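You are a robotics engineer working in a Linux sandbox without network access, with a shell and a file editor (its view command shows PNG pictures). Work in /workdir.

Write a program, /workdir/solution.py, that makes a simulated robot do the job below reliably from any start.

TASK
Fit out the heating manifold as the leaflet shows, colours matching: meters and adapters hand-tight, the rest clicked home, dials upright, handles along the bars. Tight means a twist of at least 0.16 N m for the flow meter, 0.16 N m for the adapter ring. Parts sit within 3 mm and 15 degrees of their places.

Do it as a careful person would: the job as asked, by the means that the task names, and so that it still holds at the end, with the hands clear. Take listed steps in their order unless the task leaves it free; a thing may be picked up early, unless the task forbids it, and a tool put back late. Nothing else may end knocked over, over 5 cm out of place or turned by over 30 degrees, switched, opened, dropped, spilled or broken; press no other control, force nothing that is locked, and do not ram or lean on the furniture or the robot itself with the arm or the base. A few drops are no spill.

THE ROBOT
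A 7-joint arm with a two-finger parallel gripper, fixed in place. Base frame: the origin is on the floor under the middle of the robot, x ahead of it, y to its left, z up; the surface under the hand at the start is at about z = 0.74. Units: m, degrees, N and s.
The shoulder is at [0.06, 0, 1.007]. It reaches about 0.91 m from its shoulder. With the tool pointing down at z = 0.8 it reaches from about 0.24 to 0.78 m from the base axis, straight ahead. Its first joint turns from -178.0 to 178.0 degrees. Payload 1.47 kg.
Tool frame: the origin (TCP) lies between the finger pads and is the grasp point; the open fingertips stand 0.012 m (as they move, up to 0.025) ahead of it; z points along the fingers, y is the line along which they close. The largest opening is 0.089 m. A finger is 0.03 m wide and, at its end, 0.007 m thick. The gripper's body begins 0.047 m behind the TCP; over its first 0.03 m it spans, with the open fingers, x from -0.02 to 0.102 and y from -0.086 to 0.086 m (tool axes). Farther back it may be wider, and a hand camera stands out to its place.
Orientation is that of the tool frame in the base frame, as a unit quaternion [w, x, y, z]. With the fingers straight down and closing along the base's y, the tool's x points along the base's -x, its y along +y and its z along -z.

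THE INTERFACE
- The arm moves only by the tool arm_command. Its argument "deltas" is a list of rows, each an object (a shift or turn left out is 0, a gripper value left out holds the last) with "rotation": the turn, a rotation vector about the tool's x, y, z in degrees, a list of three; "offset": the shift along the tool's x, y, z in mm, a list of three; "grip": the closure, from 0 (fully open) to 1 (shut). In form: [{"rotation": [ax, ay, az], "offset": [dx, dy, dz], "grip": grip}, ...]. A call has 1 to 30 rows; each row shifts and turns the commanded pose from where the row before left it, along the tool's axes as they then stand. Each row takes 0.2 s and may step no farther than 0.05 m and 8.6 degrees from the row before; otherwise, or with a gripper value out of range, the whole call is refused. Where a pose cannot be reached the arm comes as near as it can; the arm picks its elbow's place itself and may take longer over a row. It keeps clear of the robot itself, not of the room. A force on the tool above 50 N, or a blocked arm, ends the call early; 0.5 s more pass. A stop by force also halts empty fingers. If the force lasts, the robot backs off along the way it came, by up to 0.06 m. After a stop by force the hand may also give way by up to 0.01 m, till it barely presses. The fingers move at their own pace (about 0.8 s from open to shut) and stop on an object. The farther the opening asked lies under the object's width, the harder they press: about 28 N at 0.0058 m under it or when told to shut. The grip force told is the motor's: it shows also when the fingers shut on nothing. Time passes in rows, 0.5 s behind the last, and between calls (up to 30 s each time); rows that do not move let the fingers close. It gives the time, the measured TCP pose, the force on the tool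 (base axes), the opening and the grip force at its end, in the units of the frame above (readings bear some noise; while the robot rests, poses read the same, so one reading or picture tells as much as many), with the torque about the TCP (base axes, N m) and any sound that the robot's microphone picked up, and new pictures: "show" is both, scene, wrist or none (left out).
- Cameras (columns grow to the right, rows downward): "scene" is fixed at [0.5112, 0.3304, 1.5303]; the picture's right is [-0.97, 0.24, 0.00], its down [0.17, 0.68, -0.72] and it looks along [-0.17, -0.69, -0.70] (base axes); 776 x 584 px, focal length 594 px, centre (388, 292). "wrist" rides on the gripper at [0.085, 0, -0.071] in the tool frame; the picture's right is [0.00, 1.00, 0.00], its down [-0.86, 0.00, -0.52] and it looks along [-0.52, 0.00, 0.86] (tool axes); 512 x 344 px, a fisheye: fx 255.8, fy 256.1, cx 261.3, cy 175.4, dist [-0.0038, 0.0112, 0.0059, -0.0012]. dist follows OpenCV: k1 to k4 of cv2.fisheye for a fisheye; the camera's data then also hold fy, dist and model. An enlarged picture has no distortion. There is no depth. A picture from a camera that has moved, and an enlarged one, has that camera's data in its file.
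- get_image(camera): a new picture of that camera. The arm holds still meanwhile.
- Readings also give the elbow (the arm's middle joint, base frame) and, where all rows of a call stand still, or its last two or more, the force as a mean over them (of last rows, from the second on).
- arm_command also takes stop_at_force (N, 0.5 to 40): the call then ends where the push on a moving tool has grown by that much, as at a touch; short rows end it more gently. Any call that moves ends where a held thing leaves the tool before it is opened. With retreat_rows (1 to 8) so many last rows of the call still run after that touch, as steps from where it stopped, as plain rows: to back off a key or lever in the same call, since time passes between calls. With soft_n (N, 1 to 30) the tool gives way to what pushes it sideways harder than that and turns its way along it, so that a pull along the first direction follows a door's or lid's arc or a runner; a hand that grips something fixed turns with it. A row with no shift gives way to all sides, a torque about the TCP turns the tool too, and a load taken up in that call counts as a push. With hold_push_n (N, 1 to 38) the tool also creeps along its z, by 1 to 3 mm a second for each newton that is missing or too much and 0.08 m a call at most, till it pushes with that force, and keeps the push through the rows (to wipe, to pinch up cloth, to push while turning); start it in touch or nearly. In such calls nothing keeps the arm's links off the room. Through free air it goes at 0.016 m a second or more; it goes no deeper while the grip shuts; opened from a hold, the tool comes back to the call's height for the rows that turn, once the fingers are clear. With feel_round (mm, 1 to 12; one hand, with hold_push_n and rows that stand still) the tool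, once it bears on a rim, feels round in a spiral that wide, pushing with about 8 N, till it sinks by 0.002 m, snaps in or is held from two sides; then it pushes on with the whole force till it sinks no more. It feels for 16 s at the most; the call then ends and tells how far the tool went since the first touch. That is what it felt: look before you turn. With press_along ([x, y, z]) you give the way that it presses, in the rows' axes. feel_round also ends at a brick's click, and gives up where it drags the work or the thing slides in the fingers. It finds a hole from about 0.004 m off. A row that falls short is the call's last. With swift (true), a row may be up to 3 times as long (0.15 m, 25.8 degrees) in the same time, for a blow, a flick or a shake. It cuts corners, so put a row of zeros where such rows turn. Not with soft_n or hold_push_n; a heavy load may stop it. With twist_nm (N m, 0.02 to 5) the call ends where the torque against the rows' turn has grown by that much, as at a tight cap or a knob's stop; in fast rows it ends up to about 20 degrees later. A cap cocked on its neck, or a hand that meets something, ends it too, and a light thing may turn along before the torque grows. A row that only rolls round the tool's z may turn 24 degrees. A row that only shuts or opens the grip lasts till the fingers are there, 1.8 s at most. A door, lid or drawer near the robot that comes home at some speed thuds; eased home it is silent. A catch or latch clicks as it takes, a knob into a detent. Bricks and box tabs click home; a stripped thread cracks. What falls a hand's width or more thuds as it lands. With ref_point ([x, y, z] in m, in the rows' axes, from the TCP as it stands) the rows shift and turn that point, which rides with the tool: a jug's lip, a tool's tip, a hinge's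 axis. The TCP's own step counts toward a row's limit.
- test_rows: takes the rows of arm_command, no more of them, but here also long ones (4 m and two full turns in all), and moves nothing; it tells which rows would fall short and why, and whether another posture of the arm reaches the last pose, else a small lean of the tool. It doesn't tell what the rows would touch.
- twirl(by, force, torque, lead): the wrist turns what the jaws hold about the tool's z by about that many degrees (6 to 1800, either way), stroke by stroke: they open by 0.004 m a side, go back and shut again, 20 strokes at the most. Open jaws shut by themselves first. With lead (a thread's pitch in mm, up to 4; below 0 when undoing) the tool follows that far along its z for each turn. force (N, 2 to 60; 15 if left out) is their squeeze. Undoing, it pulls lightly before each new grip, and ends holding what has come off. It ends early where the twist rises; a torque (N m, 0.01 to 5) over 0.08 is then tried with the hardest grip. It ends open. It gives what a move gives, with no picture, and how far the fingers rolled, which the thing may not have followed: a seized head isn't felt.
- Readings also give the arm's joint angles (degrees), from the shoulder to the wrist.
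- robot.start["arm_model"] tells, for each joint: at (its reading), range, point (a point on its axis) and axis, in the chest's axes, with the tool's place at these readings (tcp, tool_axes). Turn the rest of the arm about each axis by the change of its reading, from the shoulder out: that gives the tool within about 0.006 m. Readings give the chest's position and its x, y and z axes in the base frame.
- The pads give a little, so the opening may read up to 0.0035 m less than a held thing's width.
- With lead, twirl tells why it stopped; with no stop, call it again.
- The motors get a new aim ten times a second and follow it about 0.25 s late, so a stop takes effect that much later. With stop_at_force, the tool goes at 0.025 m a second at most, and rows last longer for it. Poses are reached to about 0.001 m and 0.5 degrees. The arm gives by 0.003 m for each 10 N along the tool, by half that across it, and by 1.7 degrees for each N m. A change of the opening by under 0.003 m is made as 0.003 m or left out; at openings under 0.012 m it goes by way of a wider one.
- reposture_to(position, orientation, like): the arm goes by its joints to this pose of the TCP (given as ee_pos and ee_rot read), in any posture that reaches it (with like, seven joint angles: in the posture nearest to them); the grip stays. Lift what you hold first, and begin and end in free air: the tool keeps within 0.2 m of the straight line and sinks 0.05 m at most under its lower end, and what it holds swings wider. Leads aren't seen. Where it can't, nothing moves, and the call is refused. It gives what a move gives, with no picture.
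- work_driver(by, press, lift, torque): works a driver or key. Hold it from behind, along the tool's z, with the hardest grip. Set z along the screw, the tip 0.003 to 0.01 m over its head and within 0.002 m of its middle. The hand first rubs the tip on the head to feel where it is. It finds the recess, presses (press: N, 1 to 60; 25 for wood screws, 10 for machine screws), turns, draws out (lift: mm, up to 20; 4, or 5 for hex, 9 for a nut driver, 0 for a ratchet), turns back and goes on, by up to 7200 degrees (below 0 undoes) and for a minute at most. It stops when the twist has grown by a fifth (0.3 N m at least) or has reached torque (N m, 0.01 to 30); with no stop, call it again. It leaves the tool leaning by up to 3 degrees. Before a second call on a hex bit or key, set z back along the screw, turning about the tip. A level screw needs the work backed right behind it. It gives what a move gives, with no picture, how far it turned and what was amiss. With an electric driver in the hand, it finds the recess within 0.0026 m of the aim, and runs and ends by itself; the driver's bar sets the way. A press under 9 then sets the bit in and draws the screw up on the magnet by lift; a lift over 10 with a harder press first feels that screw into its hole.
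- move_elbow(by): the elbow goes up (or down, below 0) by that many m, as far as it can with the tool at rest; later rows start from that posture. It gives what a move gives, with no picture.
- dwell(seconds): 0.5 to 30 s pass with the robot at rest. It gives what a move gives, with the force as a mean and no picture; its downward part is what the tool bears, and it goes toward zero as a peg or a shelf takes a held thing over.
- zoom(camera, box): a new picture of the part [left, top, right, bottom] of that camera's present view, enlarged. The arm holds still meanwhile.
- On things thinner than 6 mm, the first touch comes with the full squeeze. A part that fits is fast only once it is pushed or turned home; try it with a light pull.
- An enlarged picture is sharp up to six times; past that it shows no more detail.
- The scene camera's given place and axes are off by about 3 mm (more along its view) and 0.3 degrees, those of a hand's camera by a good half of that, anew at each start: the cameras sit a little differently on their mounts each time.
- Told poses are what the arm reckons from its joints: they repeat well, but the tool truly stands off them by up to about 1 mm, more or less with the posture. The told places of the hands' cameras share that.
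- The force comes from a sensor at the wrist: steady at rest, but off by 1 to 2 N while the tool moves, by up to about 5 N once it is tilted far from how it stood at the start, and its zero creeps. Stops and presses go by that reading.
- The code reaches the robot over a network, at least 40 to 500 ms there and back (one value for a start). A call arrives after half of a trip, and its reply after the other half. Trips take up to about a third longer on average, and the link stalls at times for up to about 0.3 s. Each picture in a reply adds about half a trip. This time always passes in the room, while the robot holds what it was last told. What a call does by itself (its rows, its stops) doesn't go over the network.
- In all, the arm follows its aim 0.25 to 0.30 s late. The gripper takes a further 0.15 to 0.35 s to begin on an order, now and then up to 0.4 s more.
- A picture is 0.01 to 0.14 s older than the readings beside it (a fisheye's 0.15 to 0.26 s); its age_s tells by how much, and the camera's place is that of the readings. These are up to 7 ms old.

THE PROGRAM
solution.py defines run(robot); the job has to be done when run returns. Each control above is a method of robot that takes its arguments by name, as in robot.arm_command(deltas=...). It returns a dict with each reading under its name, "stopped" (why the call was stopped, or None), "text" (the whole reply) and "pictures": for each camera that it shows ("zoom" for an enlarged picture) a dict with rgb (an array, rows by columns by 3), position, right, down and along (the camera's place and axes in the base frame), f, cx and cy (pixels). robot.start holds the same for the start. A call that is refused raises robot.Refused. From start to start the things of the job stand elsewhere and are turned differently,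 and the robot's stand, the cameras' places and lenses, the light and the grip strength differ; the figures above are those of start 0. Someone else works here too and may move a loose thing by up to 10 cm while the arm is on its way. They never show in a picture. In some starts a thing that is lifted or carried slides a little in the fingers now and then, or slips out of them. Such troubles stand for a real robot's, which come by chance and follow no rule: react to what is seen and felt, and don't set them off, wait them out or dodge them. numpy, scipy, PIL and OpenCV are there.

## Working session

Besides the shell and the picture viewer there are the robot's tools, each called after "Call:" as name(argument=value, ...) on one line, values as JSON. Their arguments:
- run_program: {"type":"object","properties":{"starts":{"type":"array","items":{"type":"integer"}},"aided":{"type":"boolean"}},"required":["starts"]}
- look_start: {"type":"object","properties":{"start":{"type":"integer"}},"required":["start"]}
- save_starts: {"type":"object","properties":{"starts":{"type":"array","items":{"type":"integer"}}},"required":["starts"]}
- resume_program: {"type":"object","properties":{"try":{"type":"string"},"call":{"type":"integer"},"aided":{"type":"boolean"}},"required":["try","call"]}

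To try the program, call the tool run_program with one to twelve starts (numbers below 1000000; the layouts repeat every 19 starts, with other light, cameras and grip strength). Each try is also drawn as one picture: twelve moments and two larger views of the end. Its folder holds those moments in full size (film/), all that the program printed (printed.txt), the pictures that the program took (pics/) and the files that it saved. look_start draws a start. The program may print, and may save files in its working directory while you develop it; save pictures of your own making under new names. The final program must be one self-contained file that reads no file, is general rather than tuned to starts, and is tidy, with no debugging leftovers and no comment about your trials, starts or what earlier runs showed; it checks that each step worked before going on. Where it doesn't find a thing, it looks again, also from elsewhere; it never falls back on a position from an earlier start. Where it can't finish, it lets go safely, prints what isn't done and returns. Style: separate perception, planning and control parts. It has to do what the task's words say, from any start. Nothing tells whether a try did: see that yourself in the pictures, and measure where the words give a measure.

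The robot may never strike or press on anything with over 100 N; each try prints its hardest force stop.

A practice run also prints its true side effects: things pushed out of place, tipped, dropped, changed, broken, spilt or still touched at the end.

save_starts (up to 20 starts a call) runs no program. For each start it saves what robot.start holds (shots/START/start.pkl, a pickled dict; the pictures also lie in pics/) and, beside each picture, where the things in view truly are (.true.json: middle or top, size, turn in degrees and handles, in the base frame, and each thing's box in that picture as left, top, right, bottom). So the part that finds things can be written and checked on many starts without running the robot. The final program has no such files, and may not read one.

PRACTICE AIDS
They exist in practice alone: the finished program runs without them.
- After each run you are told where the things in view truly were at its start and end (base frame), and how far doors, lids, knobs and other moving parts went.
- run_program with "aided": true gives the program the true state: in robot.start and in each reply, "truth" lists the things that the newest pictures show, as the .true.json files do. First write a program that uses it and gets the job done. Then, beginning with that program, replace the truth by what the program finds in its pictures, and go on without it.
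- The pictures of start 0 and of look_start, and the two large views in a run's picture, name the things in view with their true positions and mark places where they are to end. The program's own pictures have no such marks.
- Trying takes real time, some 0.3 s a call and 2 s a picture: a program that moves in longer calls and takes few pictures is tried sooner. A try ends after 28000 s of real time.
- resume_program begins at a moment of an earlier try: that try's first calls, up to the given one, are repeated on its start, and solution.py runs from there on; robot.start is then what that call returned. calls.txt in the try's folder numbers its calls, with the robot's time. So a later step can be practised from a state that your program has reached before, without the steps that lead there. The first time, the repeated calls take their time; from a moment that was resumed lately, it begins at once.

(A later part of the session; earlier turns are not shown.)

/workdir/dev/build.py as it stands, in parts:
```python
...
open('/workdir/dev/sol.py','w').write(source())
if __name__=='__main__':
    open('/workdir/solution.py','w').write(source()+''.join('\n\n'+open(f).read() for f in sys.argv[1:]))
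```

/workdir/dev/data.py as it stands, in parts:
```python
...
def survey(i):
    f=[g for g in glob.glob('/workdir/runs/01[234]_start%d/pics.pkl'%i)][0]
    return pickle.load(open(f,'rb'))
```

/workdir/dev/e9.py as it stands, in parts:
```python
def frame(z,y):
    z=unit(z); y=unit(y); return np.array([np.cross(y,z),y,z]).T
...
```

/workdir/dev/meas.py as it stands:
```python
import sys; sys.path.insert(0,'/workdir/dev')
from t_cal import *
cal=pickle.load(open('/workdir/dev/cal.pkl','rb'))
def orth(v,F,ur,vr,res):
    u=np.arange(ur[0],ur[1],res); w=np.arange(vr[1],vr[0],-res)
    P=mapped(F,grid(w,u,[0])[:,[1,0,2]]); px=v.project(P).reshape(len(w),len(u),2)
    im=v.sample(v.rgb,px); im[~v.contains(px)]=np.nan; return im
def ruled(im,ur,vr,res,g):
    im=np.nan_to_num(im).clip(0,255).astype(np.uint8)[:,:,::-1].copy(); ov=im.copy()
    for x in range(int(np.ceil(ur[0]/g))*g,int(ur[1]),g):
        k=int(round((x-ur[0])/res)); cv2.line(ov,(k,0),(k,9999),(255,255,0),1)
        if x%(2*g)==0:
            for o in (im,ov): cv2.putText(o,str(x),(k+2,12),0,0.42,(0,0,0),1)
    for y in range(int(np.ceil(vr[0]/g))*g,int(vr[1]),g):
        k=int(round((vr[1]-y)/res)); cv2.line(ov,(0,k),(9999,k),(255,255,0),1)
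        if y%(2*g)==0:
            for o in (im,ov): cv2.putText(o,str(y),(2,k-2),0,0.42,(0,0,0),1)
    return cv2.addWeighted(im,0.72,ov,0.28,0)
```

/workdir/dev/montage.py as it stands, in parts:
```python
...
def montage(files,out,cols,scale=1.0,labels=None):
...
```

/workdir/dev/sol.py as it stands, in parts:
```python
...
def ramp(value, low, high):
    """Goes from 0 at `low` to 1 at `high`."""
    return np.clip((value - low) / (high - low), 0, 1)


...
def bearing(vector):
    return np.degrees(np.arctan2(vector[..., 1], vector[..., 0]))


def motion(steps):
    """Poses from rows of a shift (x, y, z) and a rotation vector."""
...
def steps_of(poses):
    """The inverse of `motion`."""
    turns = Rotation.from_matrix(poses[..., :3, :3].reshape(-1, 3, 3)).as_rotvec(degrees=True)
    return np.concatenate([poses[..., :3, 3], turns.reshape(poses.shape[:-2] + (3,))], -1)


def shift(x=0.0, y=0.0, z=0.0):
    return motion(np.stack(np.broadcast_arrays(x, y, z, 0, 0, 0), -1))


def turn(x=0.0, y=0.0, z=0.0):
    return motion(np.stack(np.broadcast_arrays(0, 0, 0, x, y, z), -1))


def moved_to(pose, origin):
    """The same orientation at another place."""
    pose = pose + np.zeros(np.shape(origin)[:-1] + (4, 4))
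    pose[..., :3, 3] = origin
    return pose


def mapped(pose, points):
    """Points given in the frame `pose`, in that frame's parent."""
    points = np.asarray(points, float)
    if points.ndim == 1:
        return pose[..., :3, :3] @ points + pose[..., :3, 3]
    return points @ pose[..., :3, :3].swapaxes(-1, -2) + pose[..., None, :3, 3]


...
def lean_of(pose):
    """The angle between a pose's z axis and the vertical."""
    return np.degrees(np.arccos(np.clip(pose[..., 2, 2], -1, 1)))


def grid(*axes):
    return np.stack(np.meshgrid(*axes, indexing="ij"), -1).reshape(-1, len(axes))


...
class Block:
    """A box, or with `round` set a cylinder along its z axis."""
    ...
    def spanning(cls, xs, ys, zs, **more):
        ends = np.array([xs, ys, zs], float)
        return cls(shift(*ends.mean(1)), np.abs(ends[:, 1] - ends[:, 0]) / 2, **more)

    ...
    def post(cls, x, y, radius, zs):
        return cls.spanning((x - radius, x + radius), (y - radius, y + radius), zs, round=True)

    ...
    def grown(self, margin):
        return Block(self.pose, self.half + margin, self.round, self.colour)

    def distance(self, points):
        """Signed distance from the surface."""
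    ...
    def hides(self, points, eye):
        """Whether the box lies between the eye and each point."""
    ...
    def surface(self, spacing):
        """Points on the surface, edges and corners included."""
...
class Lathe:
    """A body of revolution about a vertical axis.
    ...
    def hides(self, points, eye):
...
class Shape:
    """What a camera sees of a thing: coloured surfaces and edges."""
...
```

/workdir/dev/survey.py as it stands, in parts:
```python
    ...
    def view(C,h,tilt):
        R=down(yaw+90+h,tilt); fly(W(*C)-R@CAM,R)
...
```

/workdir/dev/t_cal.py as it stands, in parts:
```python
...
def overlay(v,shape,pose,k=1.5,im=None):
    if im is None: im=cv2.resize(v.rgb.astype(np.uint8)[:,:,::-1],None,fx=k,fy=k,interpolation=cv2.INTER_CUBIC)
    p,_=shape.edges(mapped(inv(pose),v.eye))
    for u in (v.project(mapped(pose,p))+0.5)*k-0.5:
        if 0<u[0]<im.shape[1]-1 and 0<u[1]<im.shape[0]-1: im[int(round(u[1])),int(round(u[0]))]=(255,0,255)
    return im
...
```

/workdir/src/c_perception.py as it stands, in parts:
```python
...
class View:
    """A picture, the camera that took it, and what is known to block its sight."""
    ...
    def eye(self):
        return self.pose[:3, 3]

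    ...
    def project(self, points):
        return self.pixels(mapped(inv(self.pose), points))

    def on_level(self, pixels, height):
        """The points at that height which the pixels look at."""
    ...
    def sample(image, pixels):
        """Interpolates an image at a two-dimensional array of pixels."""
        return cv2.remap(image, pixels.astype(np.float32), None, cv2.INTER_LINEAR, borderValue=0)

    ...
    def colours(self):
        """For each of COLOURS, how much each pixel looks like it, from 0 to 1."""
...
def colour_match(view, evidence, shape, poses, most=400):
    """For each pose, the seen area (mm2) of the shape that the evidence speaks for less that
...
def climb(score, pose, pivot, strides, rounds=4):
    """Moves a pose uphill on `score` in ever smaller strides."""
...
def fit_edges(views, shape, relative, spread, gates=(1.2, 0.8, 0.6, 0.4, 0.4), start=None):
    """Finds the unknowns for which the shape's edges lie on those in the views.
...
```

View /workdir/view/m.png

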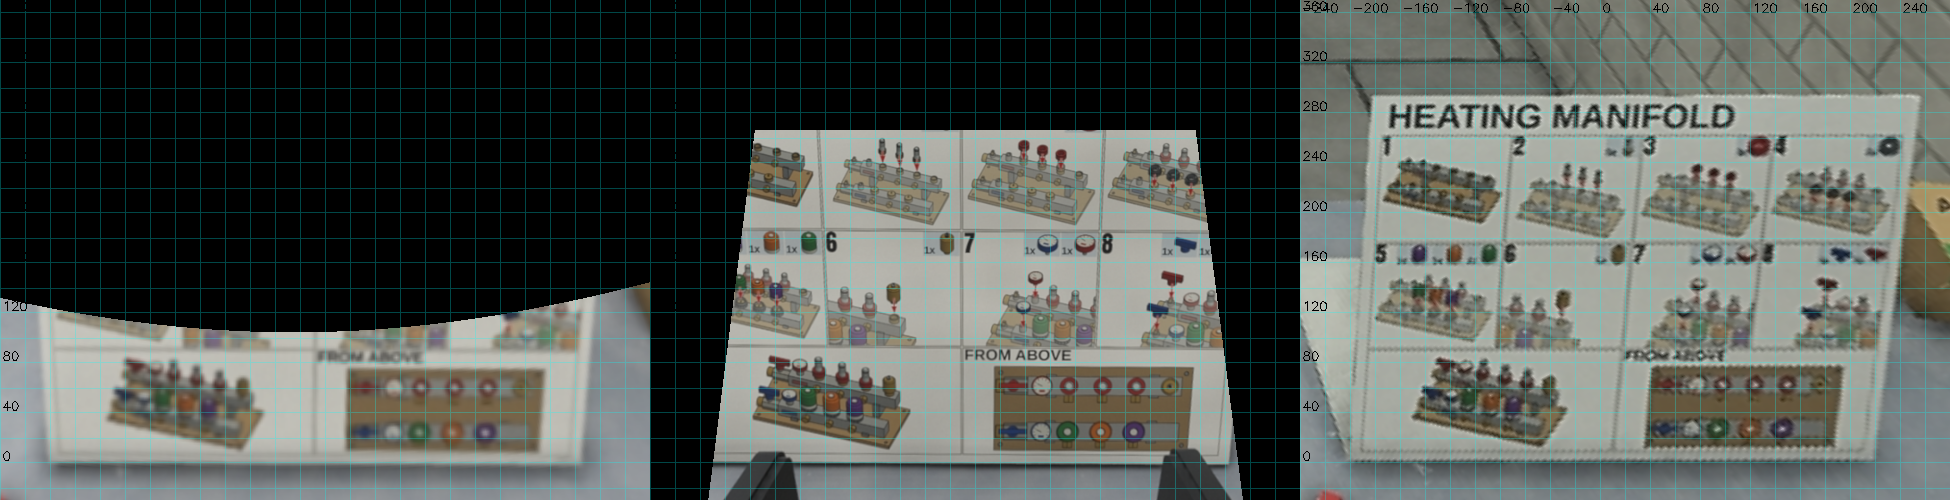

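```bash
cd /workdir; cat > src/b_models.py <<'E'
# =============================================================================
# Models of the things
# =============================================================================

TABLE = 740.0
COLOURS = ["red", "orange", "brass", "green", "blue", "purple", "white", "dark", "rim"]

# The manifold's frame lies on the table between the middle ports, with x along the
# bars toward the vent and y from the return bar to the flow bar.
PORTS = (-62.0, 0.0, 62.0)
VENT_PORT, WELLS, STEMS = 124.0, -112.0, -165.0
FLOW, RETURN = 45.0, -45.0
BAR_TOP = {FLOW: 84.0, RETURN: 52.0}
BENCH = Block.spanning((-660, 560), (-325, 330), (-100, 100))
WOODWORK = [Block.spanning((-209.5, 165.5), (-82.5, 82.5), (0, 10.5)),
            Block.spanning((203.4, 237.4), (-84, 128), (0, 18)),
            Block.spanning((-282, -247.5), (8, 116), (0, 20))]


def manifold_shape():
    port = [(8.3, 84), (12, 84, "brass"), (12, 95.3, "brass"), (9.8, 95.3, "brass"), (8.3, 93.8)]
    valve = [(0, 52), (13.9, 52, "brass"), (13.9, 62, "brass"), (12.6, 63.3, "brass"), (0, 63.3)]
    lathes = [Lathe(port, x, FLOW) for x in PORTS + (VENT_PORT,)] + [Lathe(valve, x, RETURN) for x in PORTS]
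    blocks = []
    for y, top in BAR_TOP.items():
        well = [(4.35, top), (8.45, top), (8.45, top + 17.4), (5.4, top + 17.4), (4.35, top + 16.4)]
        lathes.append(Lathe(well, WELLS, y))
        blocks += [Block.spanning((-139, 142.5), (y - 17, y + 17), (top - 32, top - 0.5)),
                   Block.spanning((STEMS - 4, STEMS + 4), (y - 4, y + 4), (top + 5, top + 15.8), colour="brass"),
                   Block.spanning((STEMS - 2.8, STEMS + 2.8), (y - 2.8, y + 2.8), (top + 16.9, top + 17), colour="brass")]
    return Shape(lathes, blocks)


def pipework():
    """The bars with all that belongs to them, as blocks to keep clear of."""
    blocks = []
    for y, top in BAR_TOP.items():
        blocks += [Block.spanning((-139, 142.5), (y - 17, y + 17), (top - 34, top)),
                   Block.spanning((-204, -139), (y - 15, y + 15), (top - 34, top - 2)),
                   Block.post(WELLS, y, 8.5, (top, top + 17.5)), Block.post(STEMS, y, 7.5, (top - 2, top + 17))]
        blocks += [Block.spanning((x - 10, x + 10), (y - 32, y), (top - 27, top - 7)) for x in PORTS]
        blocks += [Block.spanning((x - 11, x + 11), (y - 22, y + 22), (0, top - 12)) for x in (-85, 100)]
    blocks += [Block.post(x, FLOW, 12, (84, 95.5)) for x in PORTS + (VENT_PORT,)]
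    return blocks + [Block.post(x, RETURN, 14, (52, 68)) for x in PORTS]


MANIFOLD = manifold_shape()
PIPEWORK = pipework()

# The leaflet's frame lies in the middle of its lower edge, with y up the sheet.
LEAFLET_LEAN = 60.0
SHEET = Block.spanning((-212, 212), (0, 303), (-0.1, 0), colour="white")
PLAN_PANEL = Block.spanning((24, 177), (10.5, 80), (0, 0.1), colour="brass")
PLAN_VALVES = [(82.0, 25.5), (108.0, 25.5), (134.0, 25.5)]


@dataclass
class Hold:
    """A way to pinch a part: at this height on its axis, across it or along the named axis."""
    height: float
    width: float
    closing: str = "across"
    dip: float = 9.0


@dataclass(eq=False)
class Kind:
    """A sort of part. Its frame lies in the middle of its bottom, with z up its axis."""
    name: str
    shape: Shape
    colour: str       # the colour that gives it away ...
    anchor: float     # ... and the height on its axis round which that colour lies
    hull: list        # blocks that hold it
    rests: tuple      # the leans at which it can lie
    holds: list       # the first one is that for fitting it
    straddle: float = 0.0  # the opening at which the fingertips bear on its top

    @cached_property
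    def outline(self):
        return np.concatenate([block.surface(4) for block in self.hull])

    @property
    def height(self):
        return self.outline[:, 2].max()

    def resting(self, lean):
        """Its pose when it rests at that lean toward x, with its anchor over the origin."""
        pose = turn(y=lean) @ turn(z=90) @ shift(z=-self.anchor)
        return shift(z=-mapped(pose, self.outline)[:, 2].min()) @ pose


def stack(*tiers):
    return [Block.post(0, 0, radius, (low, high)) for radius, low, high in tiers]


def actuator(colour):
    outline = [(17.4, 0), (21, 0), (21, 8, colour), (21, 41, colour), (18.5, 47, colour), (8, 47), (8, 50, "white"), (0, 50)]
    return Kind(f"{colour} actuator", Shape([Lathe(outline)]), colour, 30, stack((21, 0, 47), (8, 47, 50)), (0, 90, 180),
                [Hold(30, 42, dip=14), Hold(25, 50, "z")], straddle=21)


def thermometer(colour):
    outline = [(0, 0), (4, 0), (4, 17, colour), (19, 17, colour), (19, 32, colour), (16, 32, "white"), (0, 32)]
    return Kind(f"{colour} thermometer", Shape([Lathe(outline)]), colour, 25, stack((4, 0, 17), (19, 17, 32)), (0, 49, 90, 180),
                [Hold(26, 38, dip=7)], straddle=27)


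def handle(colour):
    bar = Block.spanning((-26, 26), (-5.5, 5.5), (12.5, 28), colour=colour)
    hub = Lathe([(6, 0, colour), (10, 0, colour), (10, 14, colour), (6, 14)])
    return Kind(f"{colour} handle", Shape([hub], [bar]), colour, 18, stack((10, 0, 14)) + [bar], (0, 108, 180),
                [Hold(22, 12, "y", dip=6), Hold(21, 52, "x"), Hold(14, 28, "z")])


METER = Kind("flow meter", Shape([Lathe(
    [(0, 0, "brass"), (7.9, 0, "brass"), (7.9, 10.5, "brass"), (13, 10.5, "brass"), (13, 23, "brass"), (9, 23, "white"),
     (9, 58, "red"), (9, 61, "white"), (9, 62, "white"), (6.5, 65, "white"), (0, 65)])]),
    "brass", 15, stack((7.9, 0, 10.5), (13, 10.5, 23), (9, 23, 63), (6.5, 63, 65)), (0, 96),
    [Hold(17, 26, dip=5), Hold(44, 18), Hold(32.5, 65, "z")])
VENT = Kind("air vent", Shape([Lathe(
    [(0, 0, "brass"), (7.8, 0, "brass"), (7.8, 10, "brass"), (14, 10, "brass"), (16, 12, "brass"), (16, 47, "brass"),
     (13, 50, "brass"), (4.8, 50, "dark"), (4.8, 58, "dark"), (0, 58)])]),
    "brass", 29, stack((7.8, 0, 10), (16, 10, 50), (4.8, 50, 58)), (0, 90),
    [Hold(32, 32, dip=12), Hold(29, 58, "z")], straddle=13)
COLLAR = Kind("locking collar", Shape([Lathe(
    [(13.4, 0, "red"), (16, 0, "red"), (16, 16, "red"), (9.3, 16), (9.3, 12), (13.4, 12)])]),
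    "red", 10, stack((16, 0, 16)), (0, 90, 180), [Hold(10, 32, dip=7), Hold(8, 16, "z")], straddle=21.5)
ADAPTER = Kind("adapter ring", Shape([Lathe(
    [(14.3, 0, "rim"), (21, 0, "dark"), (21, 10, "dark"), (17, 10, "dark"), (17, 19, "rim"), (14.3, 19, "dark")])]),
    "dark", 10, stack((21, 0, 10), (17, 10, 19)), (0, 90, 114, 180), [Hold(7, 42, dip=5.2), Hold(9.5, 19, "z")])
ACTUATORS = {colour: actuator(colour) for colour in ("green", "orange", "purple")}
THERMOMETERS = {FLOW: thermometer("red"), RETURN: thermometer("blue")}
HANDLES = {FLOW: handle("red"), RETURN: handle("blue")}
KINDS = [METER, COLLAR, ADAPTER, *ACTUATORS.values(), VENT, *THERMOMETERS.values(), *HANDLES.values()]


@dataclass(eq=False)
class Part:
    kind: Kind
    pose: np.ndarray
    match: float = 1.0

    @property
    def middle(self):
        return mapped(self.pose, UP * self.kind.height / 2)

    @property
    def upright(self):
        return lean_of(self.pose) < 20

    def pivot(self):
        """A level frame in its middle, with x the way it leans."""
        return moved_to(turn(z=bearing(self.pose[:3, 2])), self.middle)

    def obstacles(self):
        """Blocks that hold it and reach down to the table."""
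        blocks = []
        on_end = abs(self.pose[2, 2]) > 0.97
        for block in self.kind.hull:
            level = turn(z=bearing(self.pose[:3, 0 if on_end else 2]))
            points = mapped(inv(level) @ self.pose, block.surface(6))
            low, high = points.min(0), points.max(0)
            blocks.append(Block.spanning(*zip([low[0], low[1], TABLE], high), round=block.round and on_end).at(level))
        return blocks


WIDEST = 89.0
LENS = shift(84.8, 0, -70.6) @ turn(y=-31.1) @ turn(z=90)


def finger_reach(opening):
    """How far the fingertips stand ahead of the TCP."""
    return np.sqrt(54.9 ** 2 - (opening / 2 - 9) ** 2) - 29.9


def finger_blocks(opening):
    """The fingers and their linkage in the tool's frame."""
    def link(start, end, width, thickness):
        way = np.subtract(end, start)
        pose = shift(0, *np.add(start, end) / 2) @ turn(x=bearing(way))
        return Block(pose, np.array([width, norm(way) + thickness, thickness]) / 2)

    half, tip = opening / 2, finger_reach(opening)
    joint, pivot = np.array([half + 26, tip - 61]), np.array([35, -91])
    corner = pivot + mapped(turn(z=-19), np.append(joint - pivot, 0))[:2] * 0.96
    finger = [Block.spanning((-15, 15), (half, half + 7), (tip - 40, tip)),
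              link((half + 10, tip - 10.5), joint + [1.5, 0], 15, 7), link((half + 11, tip - 46), (20, -76), 31, 13),
              link((half + 11, tip - 46), joint, 20, 13), link(joint, corner, 13, 12), link(corner, pivot, 13, 12)]
    return finger + [block.at(turn(z=180)) for block in finger]


HAND_BODY = [Block.spanning((-25, 25), (-52, 52), (-90, -47)), Block.spanning((-38, 38), (-52, 52), (-170, -90)),
             Block.spanning((-58, -30), (-18, 18), (-130, -86))]
HAND_CAMERA = [Block.spanning((-14, 14), (-14, 14), (-26, 1)).at(LENS),
               Block.spanning((-6, 6), (0, 75), (-20, -6)).at(LENS)]


E
python3 - <<'E'
s=open('/workdir/src/c_perception.py').read()
s+='''def find_leaflet(view, manifold):
    """The leaflet's pose, found by the brown plan of the manifold on it, or None."""
    hue, saturation, _ = cv2.split(cv2.cvtColor(view.balanced, cv2.COLOR_RGB2HSV))
    brown = (ramp(saturation, 0.2, 0.4) * ramp(np.abs(hue - 37), 16, 10)).astype(np.float32)
    points = PLAN_PANEL.pose[:3, 3] + grid(np.arange(-94, 95, 6), np.arange(-42, 43, 4), [0])
    off = PLAN_PANEL.distance(points)
    weights = (off < 0.5) / (off < 0.5).sum() - (off > 0.5) / (off > 0.5).sum()
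    lean = turn(x=LEAFLET_LEAN)

    def score(stands):
        return view.sample(brown, view.project(mapped(stands @ lean, points))) @ weights

    stands = manifold @ motion(grid(np.arange(-150, 151, 15), np.arange(150, 351, 10), [0], [0], [0], np.arange(-24, 25, 8)))
    stand = stands[score(stands).argmax()]
    stand = climb(score, stand, stand @ shift(x=100), [6, 6, 0, 0, 0, 3])
    if score(stand[None])[0] < 0.3:
        return None
    steps, _ = fit_edges([view], Shape([], [SHEET, PLAN_PANEL]), lambda steps, view: inv(view.pose) @ stand @ motion(steps) @ lean,
                         [10, 10, 0, 0, 0, 3], (6, 4, 3, 2, 2))
    return stand @ motion(steps) @ lean


def read_actuator_order(view, leaflet):
    """The actuators' colours on the leaflet's plan, from the valve end on, or None."""
    ring = mapped(turn(z=np.arange(0, 360, 15)), [6.0, 0, 0])
    pixels = view.project(mapped(leaflet, np.array([ring + [x, y, 0] for x, y in PLAN_VALVES])))
    shares = {colour: view.sample(view.colours[COLOURS.index(colour)], pixels).mean(1) for colour in ACTUATORS}
    order = max(itertools.permutations(ACTUATORS), key=lambda order: sum(shares[c][i] for i, c in enumerate(order)))
    return order if sum(shares[colour][i] > 0.4 for i, colour in enumerate(order)) >= 2 else None


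class PartFinder:
    """Finds loose parts in one view by matching their models to its colours."""
    CELL = 5.0

    def __init__(self, view, manifold):
        self.view = view
        height, width = view.rgb.shape[:2]
        coarse = grid(np.arange(1.5, height, 4), np.arange(1.5, width, 4))[:, ::-1]
        ground = view.on_level(coarse, TABLE + 8)

        def mask(covered, margin):
            covered = cv2.dilate(covered.reshape(-1, (width + 2) // 4).astype(np.uint8), np.ones((margin, margin), np.uint8))
            return 1 - cv2.resize(covered, (width, height), interpolation=cv2.INTER_NEAREST).astype(np.float32)

        hidden = (BENCH.at(manifold).distance(ground) > 0) | (view.rgb[1::4, 1::4].max(2).ravel()[:len(ground)] < 4)
        for screen in view.screens:
            hidden |= screen.grown(1.5).hides(ground, view.eye)
        floor = view.on_level(coarse, TABLE + 0.5)
        wooden = np.any([block.at(manifold).grown(2).hides(floor, view.eye) for block in WOODWORK], 0)
        self.open, bare = mask(hidden, 2), mask(wooden, 2)
        self.evidence = (2 * view.colours - 1) * self.open
        for colour in ("brass", "orange", "dark"):
            layer = self.evidence[COLOURS.index(colour)]
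            layer *= np.where(layer > 0, bare, 1)

    def score(self, kind, poses, most=400):
        return colour_match(self.view, self.evidence, kind.shape, poses, most)[0]

    def shown(self, part):
        """The area of the part that nothing known hides, and its share of the whole."""
        area, whole = colour_match(self.view, [self.open] * len(COLOURS), part.kind.shape, part.pose[None])
        return area[0], area[0] / whole[0]

    def seeds(self, kind):
        """Places on the table over which the kind's colour shows."""
        blur = 6 * self.view.focal[0] / (self.view.eye[2] - TABLE)
        marked = cv2.GaussianBlur(np.maximum(self.evidence[COLOURS.index(kind.colour)], 0), (0, 0), blur) > 0.2
        pixels = np.argwhere(marked[::2, ::2])[:, ::-1] * 2.0
        places = self.view.on_level(pixels, TABLE + kind.anchor)[:, :2]
        return np.unique(np.round(places / self.CELL), axis=0) * self.CELL

    def guesses(self, kind):
        """Parts of this kind that might lie in the view, with the area that speaks for each."""
        places = self.seeds(kind)
        for lean in kind.rests if len(places) else ():
            headings = np.arange(0, 360, 18) if 0 < lean < 180 or kind.shape.blocks else np.zeros(1)
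            turned = turn(z=headings) @ kind.resting(lean)
            poses = shift(places[:, 0], places[:, 1], TABLE)[:, None] @ turned
            scores = np.concatenate([self.score(kind, some.reshape(-1, 4, 4), 70)
                                     for some in np.array_split(poses, len(poses) // 200 + 1)]).reshape(poses.shape[:2])
            for _ in range(6):
                place, heading = np.unravel_index(scores.argmax(), scores.shape)
                if scores[place, heading] < 40:
                    break
                scores[norm(places - places[place], axis=1) < 24] = 0
                pose = climb(lambda poses: self.score(kind, poses), poses[place, heading], shift(*places[place], TABLE),
                             [2.5, 2.5, 0, 0, 0, 8 * (len(headings) > 1)], 3)
                yield Part(kind, pose), self.score(kind, pose[None], 1200)[0]

    def parts(self):
        """The parts that explain the most of the view without lying in each other."""
        guesses = []
        for part, area in itertools.chain.from_iterable(self.guesses(kind) for kind in KINDS):
            shown, share = self.shown(part)
            part.match = area / max(shown, 1)
            if share > 0.5 and part.match > 0.3:
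                guesses.append((area * part.match ** 0.5, part))
        found = []
        for _, part in sorted(guesses, key=lambda guess: -guess[0]):
            if not any(overlap(part, other) for other in found):
                found.append(part)
        return found


def overlap(one, other):
    """Whether two parts would have to lie in each other."""
    if norm(one.middle - other.middle) > 70:
        return False
    points = mapped(one.pose, np.concatenate([block.grown(-3).surface(5) for block in one.kind.hull if block.half.min() > 4]))
    return min(block.distance(points).min() for block in other.obstacles()) < -2


'''
open('/workdir/src/c_perception.py','w').write(s)
E
cat > dev/t_det.py <<'E'
import sys; sys.path.insert(0,'/workdir/dev')
from meas import *
import json
def truth(i):
    T={}
    for p in survey(i)['pics']:
        for t in p['truth'] or []: T[(t['name'],tuple(t['centre']))]=t
    return list(T.values())
def screens(p,M,m,L):
    tool=View(p).told@inv(LENS)
    return [b.at(tool) for b in finger_blocks(p['width']*1000)+HAND_BODY[:1]]+[b.at(M) for b in PIPEWORK]+([SHEET.at(L).grown(6)] if L is not None else [])
if __name__=='__main__':
  out=[]
  for i in map(int,sys.argv[1:]):
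    P=survey(i)['pics']; M,m,g=cal[i]; T=truth(i)
    L=find_leaflet(View(P[8],m,g,screens(P[8],M,m,None)[:13]),M)
    print(i,len(T),'leaflet',steps_of(inv(M)@L@turn(x=-60))[[0,1,5]],read_actuator_order(View(P[8],m,g),L),read_actuator_order(View(P[9],m,g),L))
    for k in range(2,8):
        t=time.time(); v=View(P[k],m,g,screens(P[k],M,m,L)); F=PartFinder(v,M); parts=F.parts(); msg=[]; E=[];Q=[]
        for p in parts:
            n=p.kind.name.replace(' handle',' valve handle'); c=[(norm(np.array(t['centre'])*1000-p.middle),t) for t in T if t['name']==n]
            d,tt=min(c,key=lambda a:a[0]) if c else (99,None)
            if d>5 or abs(lean_of(p.pose)-tt['tilt'])>20: msg.append('%s d%.0f lean%.0f m%.2f sh%.2f @%s'%(p.kind.name,d,lean_of(p.pose),p.match,F.shown(p)[1],v.project(p.middle).astype(int)))
            else: E.append(d); Q.append((round(p.match,2),p.kind.name))
        for tt in T:
            kind=[q for q in KINDS if q.name==tt['name'].replace(' valve','')]
            if not kind: continue
            c=np.array(tt['centre'])*1000; pp=Part(kind[0],shift(c[0],c[1],TABLE)@kind[0].resting(0))
            if F.shown(pp)[1]>0.9 and not any(norm(p.middle-c)<15 for p in parts): msg.append('MISS %s @%s'%(tt['name'],v.project(c).astype(int)))
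        print('  ',k,len(parts),'%.1fs'%(time.time()-t),'err %.1f'%np.mean(E),min(Q),msg)
        im=None
        for p in parts: im=overlay(v,p.kind.shape,p.pose,1.3,im)
        if k==2: im=overlay(v,Shape([],[SHEET,PLAN_PANEL]),L,1.3,im)
        im=(im*(0.5+0.5*cv2.resize(F.open,im.shape[1::-1]))[...,None]).astype(np.uint8); out.append(im)
  montage([out[k] for k in (0,2,4,1,3,5)],'view/m.png',3)
E
python3 dev/t_det.py 1 9 16
```

```text
1 17 leaflet [-34.82 241.68  -5.16] None ('green', 'orange', 'purple')
   2 9 1.2s err 3.0 (np.float64(0.31), 'flow meter') ['adapter ring d18 lean114 m0.85 sh1.00 @[459 125]', 'adapter ring d18 lean114 m0.80 sh0.90 @[460 291]', 'blue handle d7 lean180 m0.81 sh1.00 @[188 188]', 'air vent d13 lean0 m0.79 sh0.51 @[511 118]', 'red handle d804 lean0 m0.93 sh0.52 @[511 277]', 'purple actuator d13 lean180 m0.83 sh1.00 @[279 304]', 'red handle d13 lean0 m0.72 sh0.66 @[187 268]', 'MISS adapter ring @[460 124]', 'MISS flow meter @[488 236]', 'MISS red thermometer @[346  98]', 'MISS blue thermometer @[261 136]']
   3 4 0.7s err 1.8 (np.float64(0.54), 'orange actuator') ['blue handle d7 lean180 m0.93 sh1.00 @[134 297]', 'red handle d8 lean0 m0.88 sh0.72 @[121 441]', 'purple actuator d14 lean180 m0.93 sh1.00 @[289 506]', 'MISS red thermometer @[405 138]', 'MISS blue thermometer @[256 210]']
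   4 12 1.5s err 2.8 (np.float64(0.5), 'air vent') ['adapter ring d17 lean90 m0.87 sh1.00 @[326 317]', 'adapter ring d19 lean114 m0.85 sh1.00 @[476 192]', 'adapter ring d15 lean90 m0.77 sh1.00 @[314 114]', 'adapter ring d400 lean114 m0.56 sh1.00 @[ 98 145]', 'orange actuator d17 lean180 m0.80 sh1.00 @[ 91 233]', 'adapter ring d219 lean114 m0.54 sh1.00 @[226 265]', 'locking collar d11 lean90 m0.81 sh1.00 @[443  97]', 'locking collar d9 lean90 m0.79 sh1.00 @[421 116]', 'blue handle d7 lean180 m0.45 sh1.00 @[ 48 185]', 'MISS adapter ring @[478 191]', 'MISS green actuator @[221 277]', 'MISS flow meter @[473 242]', 'MISS orange actuator @[ 98 231]', 'MISS adapter ring @[326 319]', 'MISS red thermometer @[157  99]', 'MISS blue thermometer @[ 89 142]']
   5 4 0.5s err 2.6 (np.float64(0.59), 'flow meter') ['adapter ring d15 lean90 m0.73 sh1.00 @[347 171]', 'green actuator d12 lean180 m0.85 sh1.00 @[181 462]', 'adapter ring d215 lean114 m0.39 sh1.00 @[200 430]', 'MISS red thermometer @[ 71 138]']
   6 13 1.5s err 1.7 (np.float64(0.37), 'air vent') ['adapter ring d16 lean90 m0.86 sh1.00 @[133 117]', 'adapter ring d15 lean90 m0.83 sh1.00 @[344 194]', 'orange actuator d13 lean90 m0.81 sh0.80 @[  3 213]', 'adapter ring d203 lean114 m0.63 sh1.00 @[ 78 252]', 'adapter ring d402 lean114 m0.52 sh1.00 @[ 17 258]', 'red handle d802 lean0 m0.80 sh0.80 @[259 324]', 'green actuator d19 lean180 m0.54 sh1.00 @[ 63 259]', 'purple actuator d21 lean180 m0.45 sh1.00 @[  6 258]', 'adapter ring d407 lean90 m0.33 sh0.75 @[  2 151]', 'MISS adapter ring @[346 196]', 'MISS green actuator @[ 69 258]', 'MISS adapter ring @[132 117]', 'MISS purple actuator @[ 10 259]', 'MISS red thermometer @[ 35 116]']
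   7 6 0.8s err 1.4 (np.float64(0.49), 'air vent') ['adapter ring d17 lean90 m0.77 sh1.00 @[ 26 168]', 'adapter ring d17 lean90 m0.68 sh1.00 @[395 308]', 'MISS adapter ring @[402 309]', 'MISS adapter ring @[ 21 167]']
9 17 leaflet [ -4.29 250.31   0.74] None ('green', 'orange', 'purple')
   2 8 1.3s err 1.1 (np.float64(0.34), 'air vent') ['locking collar d10 lean90 m0.83 sh1.00 @[449 131]', 'locking collar d10 lean90 m0.79 sh1.00 @[430  89]', 'orange actuator d14 lean180 m0.93 sh1.00 @[244  55]', 'purple actuator d10 lean180 m0.71 sh1.00 @[201 232]', 'MISS flow meter @[487 190]', 'MISS red thermometer @[171 187]', 'MISS blue thermometer @[298  75]']
   3 5 0.9s err 1.3 (np.float64(0.33), 'purple actuator') ['MISS red thermometer @[103 293]', 'MISS blue thermometer @[320  99]']
   4 16 1.9s err 1.9 (np.float64(0.34), 'flow meter') ['adapter ring d15 lean114 m0.87 sh1.00 @[453 209]', 'adapter ring d16 lean90 m0.86 sh1.00 @[431 177]', 'red handle d5 lean0 m0.82 sh1.00 @[165 131]', 'blue handle d8 lean180 m0.79 sh1.00 @[207 107]', 'orange actuator d14 lean180 m0.79 sh1.00 @[79 78]', 'purple actuator d15 lean180 m0.71 sh1.00 @[ 51 219]', 'adapter ring d728 lean114 m0.54 sh1.00 @[ 67 221]', 'green actuator d15 lean180 m0.71 sh1.00 @[ 94 252]', 'adapter ring d285 lean90 m0.42 sh1.00 @[295 135]', 'MISS adapter ring @[454 208]', 'MISS green actuator @[ 99 250]', 'MISS adapter ring @[431 177]', 'MISS purple actuator @[ 56 218]', 'MISS red thermometer @[ 39 184]', 'MISS blue thermometer @[120  84]']
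   5 7 1.3s err 1.9 (np.float64(0.52), 'air vent') ['blue handle d9 lean180 m0.90 sh1.00 @[166 158]', 'adapter ring d286 lean90 m0.37 sh1.00 @[312 208]', 'MISS flow meter @[436 309]']
   6 11 1.7s err 3.0 (np.float64(0.44), 'flow meter') ['adapter ring d12 lean90 m0.85 sh1.00 @[301 216]', 'adapter ring d15 lean90 m0.83 sh1.00 @[318 103]', 'adapter ring d12 lean90 m0.78 sh1.00 @[261 179]', 'green actuator d11 lean90 m0.80 sh0.79 @[  3 228]', 'adapter ring d269 lean114 m0.49 sh0.99 @[118 140]', 'blue handle d8 lean180 m0.49 sh1.00 @[ 61 119]', 'locking collar d10 lean90 m0.70 sh1.00 @[102  87]', 'locking collar d11 lean90 m0.69 sh1.00 @[ 65 251]', 'MISS flow meter @[173 196]', 'MISS adapter ring @[320 100]', 'MISS blue thermometer @[ 16 103]']
   7 5 0.5s err 1.2 (np.float64(0.55), 'flow meter') ['adapter ring d14 lean90 m0.70 sh1.00 @[359 148]', 'adapter ring d13 lean90 m0.71 sh1.00 @[321 342]', 'adapter ring d13 lean90 m0.68 sh1.00 @[264 278]', 'adapter ring d138 lean114 m0.33 sh1.00 @[119 286]', 'MISS flow meter @[107 309]']
16 17 leaflet [-20.49 232.06   5.6 ] ('green', 'orange', 'purple') ('green', 'orange', 'purple')
   2 8 1.5s err 2.0 (np.float64(0.31), 'purple actuator') ['red handle d305 lean108 m0.93 sh0.65 @[416 253]', 'red handle d615 lean0 m0.97 sh0.61 @[509 245]', 'air vent d6 lean90 m0.39 sh1.00 @[447 103]', 'green actuator d14 lean180 m0.77 sh1.00 @[370 121]', 'MISS flow meter @[465 242]', 'MISS red thermometer @[165 163]', 'MISS flow meter @[452 131]']
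   3 5 0.6s err 1.4 (np.float64(0.4), 'green actuator') ['red handle d12 lean0 m0.72 sh0.74 @[267 501]']
   4 13 1.5s err 1.6 (np.float64(0.46), 'air vent') ['adapter ring d19 lean114 m0.86 sh1.00 @[456  98]', 'adapter ring d558 lean114 m0.79 sh1.00 @[183 127]', 'adapter ring d15 lean114 m0.76 sh0.95 @[450 280]', 'adapter ring d805 lean114 m0.57 sh1.00 @[ 77 185]', 'purple actuator d18 lean180 m0.73 sh1.00 @[ 60 184]', 'locking collar d10 lean90 m0.83 sh1.00 @[419  99]', 'orange actuator d15 lean180 m0.80 sh1.00 @[129  95]', 'adapter ring d390 lean90 m0.35 sh1.00 @[287 131]', 'MISS flow meter @[326 260]', 'MISS green actuator @[170 125]', 'MISS flow meter @[413 160]', 'MISS orange actuator @[134  99]', 'MISS adapter ring @[456  96]', 'MISS purple actuator @[ 66 185]', 'MISS red thermometer @[ 38 166]', 'MISS blue thermometer @[189 291]']
   5 8 1.0s err 2.0 (np.float64(0.46), 'air vent') ['adapter ring d560 lean114 m0.77 sh1.00 @[122 193]', 'adapter ring d384 lean90 m0.33 sh1.00 @[306 201]', 'green actuator d14 lean180 m0.50 sh1.00 @[ 88 177]', 'MISS flow meter @[369 420]', 'MISS blue thermometer @[127 483]']
   6 14 1.8s err 2.1 (np.float64(0.48), 'flow meter') ['adapter ring d15 lean90 m0.83 sh1.00 @[305 302]', 'adapter ring d17 lean90 m0.84 sh1.00 @[313  83]', 'adapter ring d555 lean114 m0.73 sh1.00 @[ 47 139]', 'adapter ring d13 lean90 m0.74 sh0.98 @[344 203]', 'orange actuator d15 lean180 m0.68 sh1.00 @[ 19 115]', 'adapter ring d336 lean114 m0.50 sh1.00 @[128 104]', 'blue handle d9 lean180 m0.52 sh1.00 @[ 89 102]', 'locking collar d10 lean90 m0.75 sh1.00 @[ 90 250]', 'red handle d6 lean108 m0.38 sh1.00 @[ 14 266]', 'green actuator d19 lean180 m0.30 sh1.00 @[ 35 132]', 'MISS green actuator @[ 39 137]', 'MISS adapter ring @[312  79]', 'MISS air vent @[117  97]', 'MISS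 blue thermometer @[ 56 269]']
   7 8 0.8s err 2.1 (np.float64(0.65), 'flow meter') ['adapter ring d14 lean90 m0.74 sh0.98 @[397 324]', 'adapter ring d20 lean114 m0.68 sh1.00 @[336 493]', 'adapter ring d338 lean114 m0.33 sh0.79 @[  6 122]']
```

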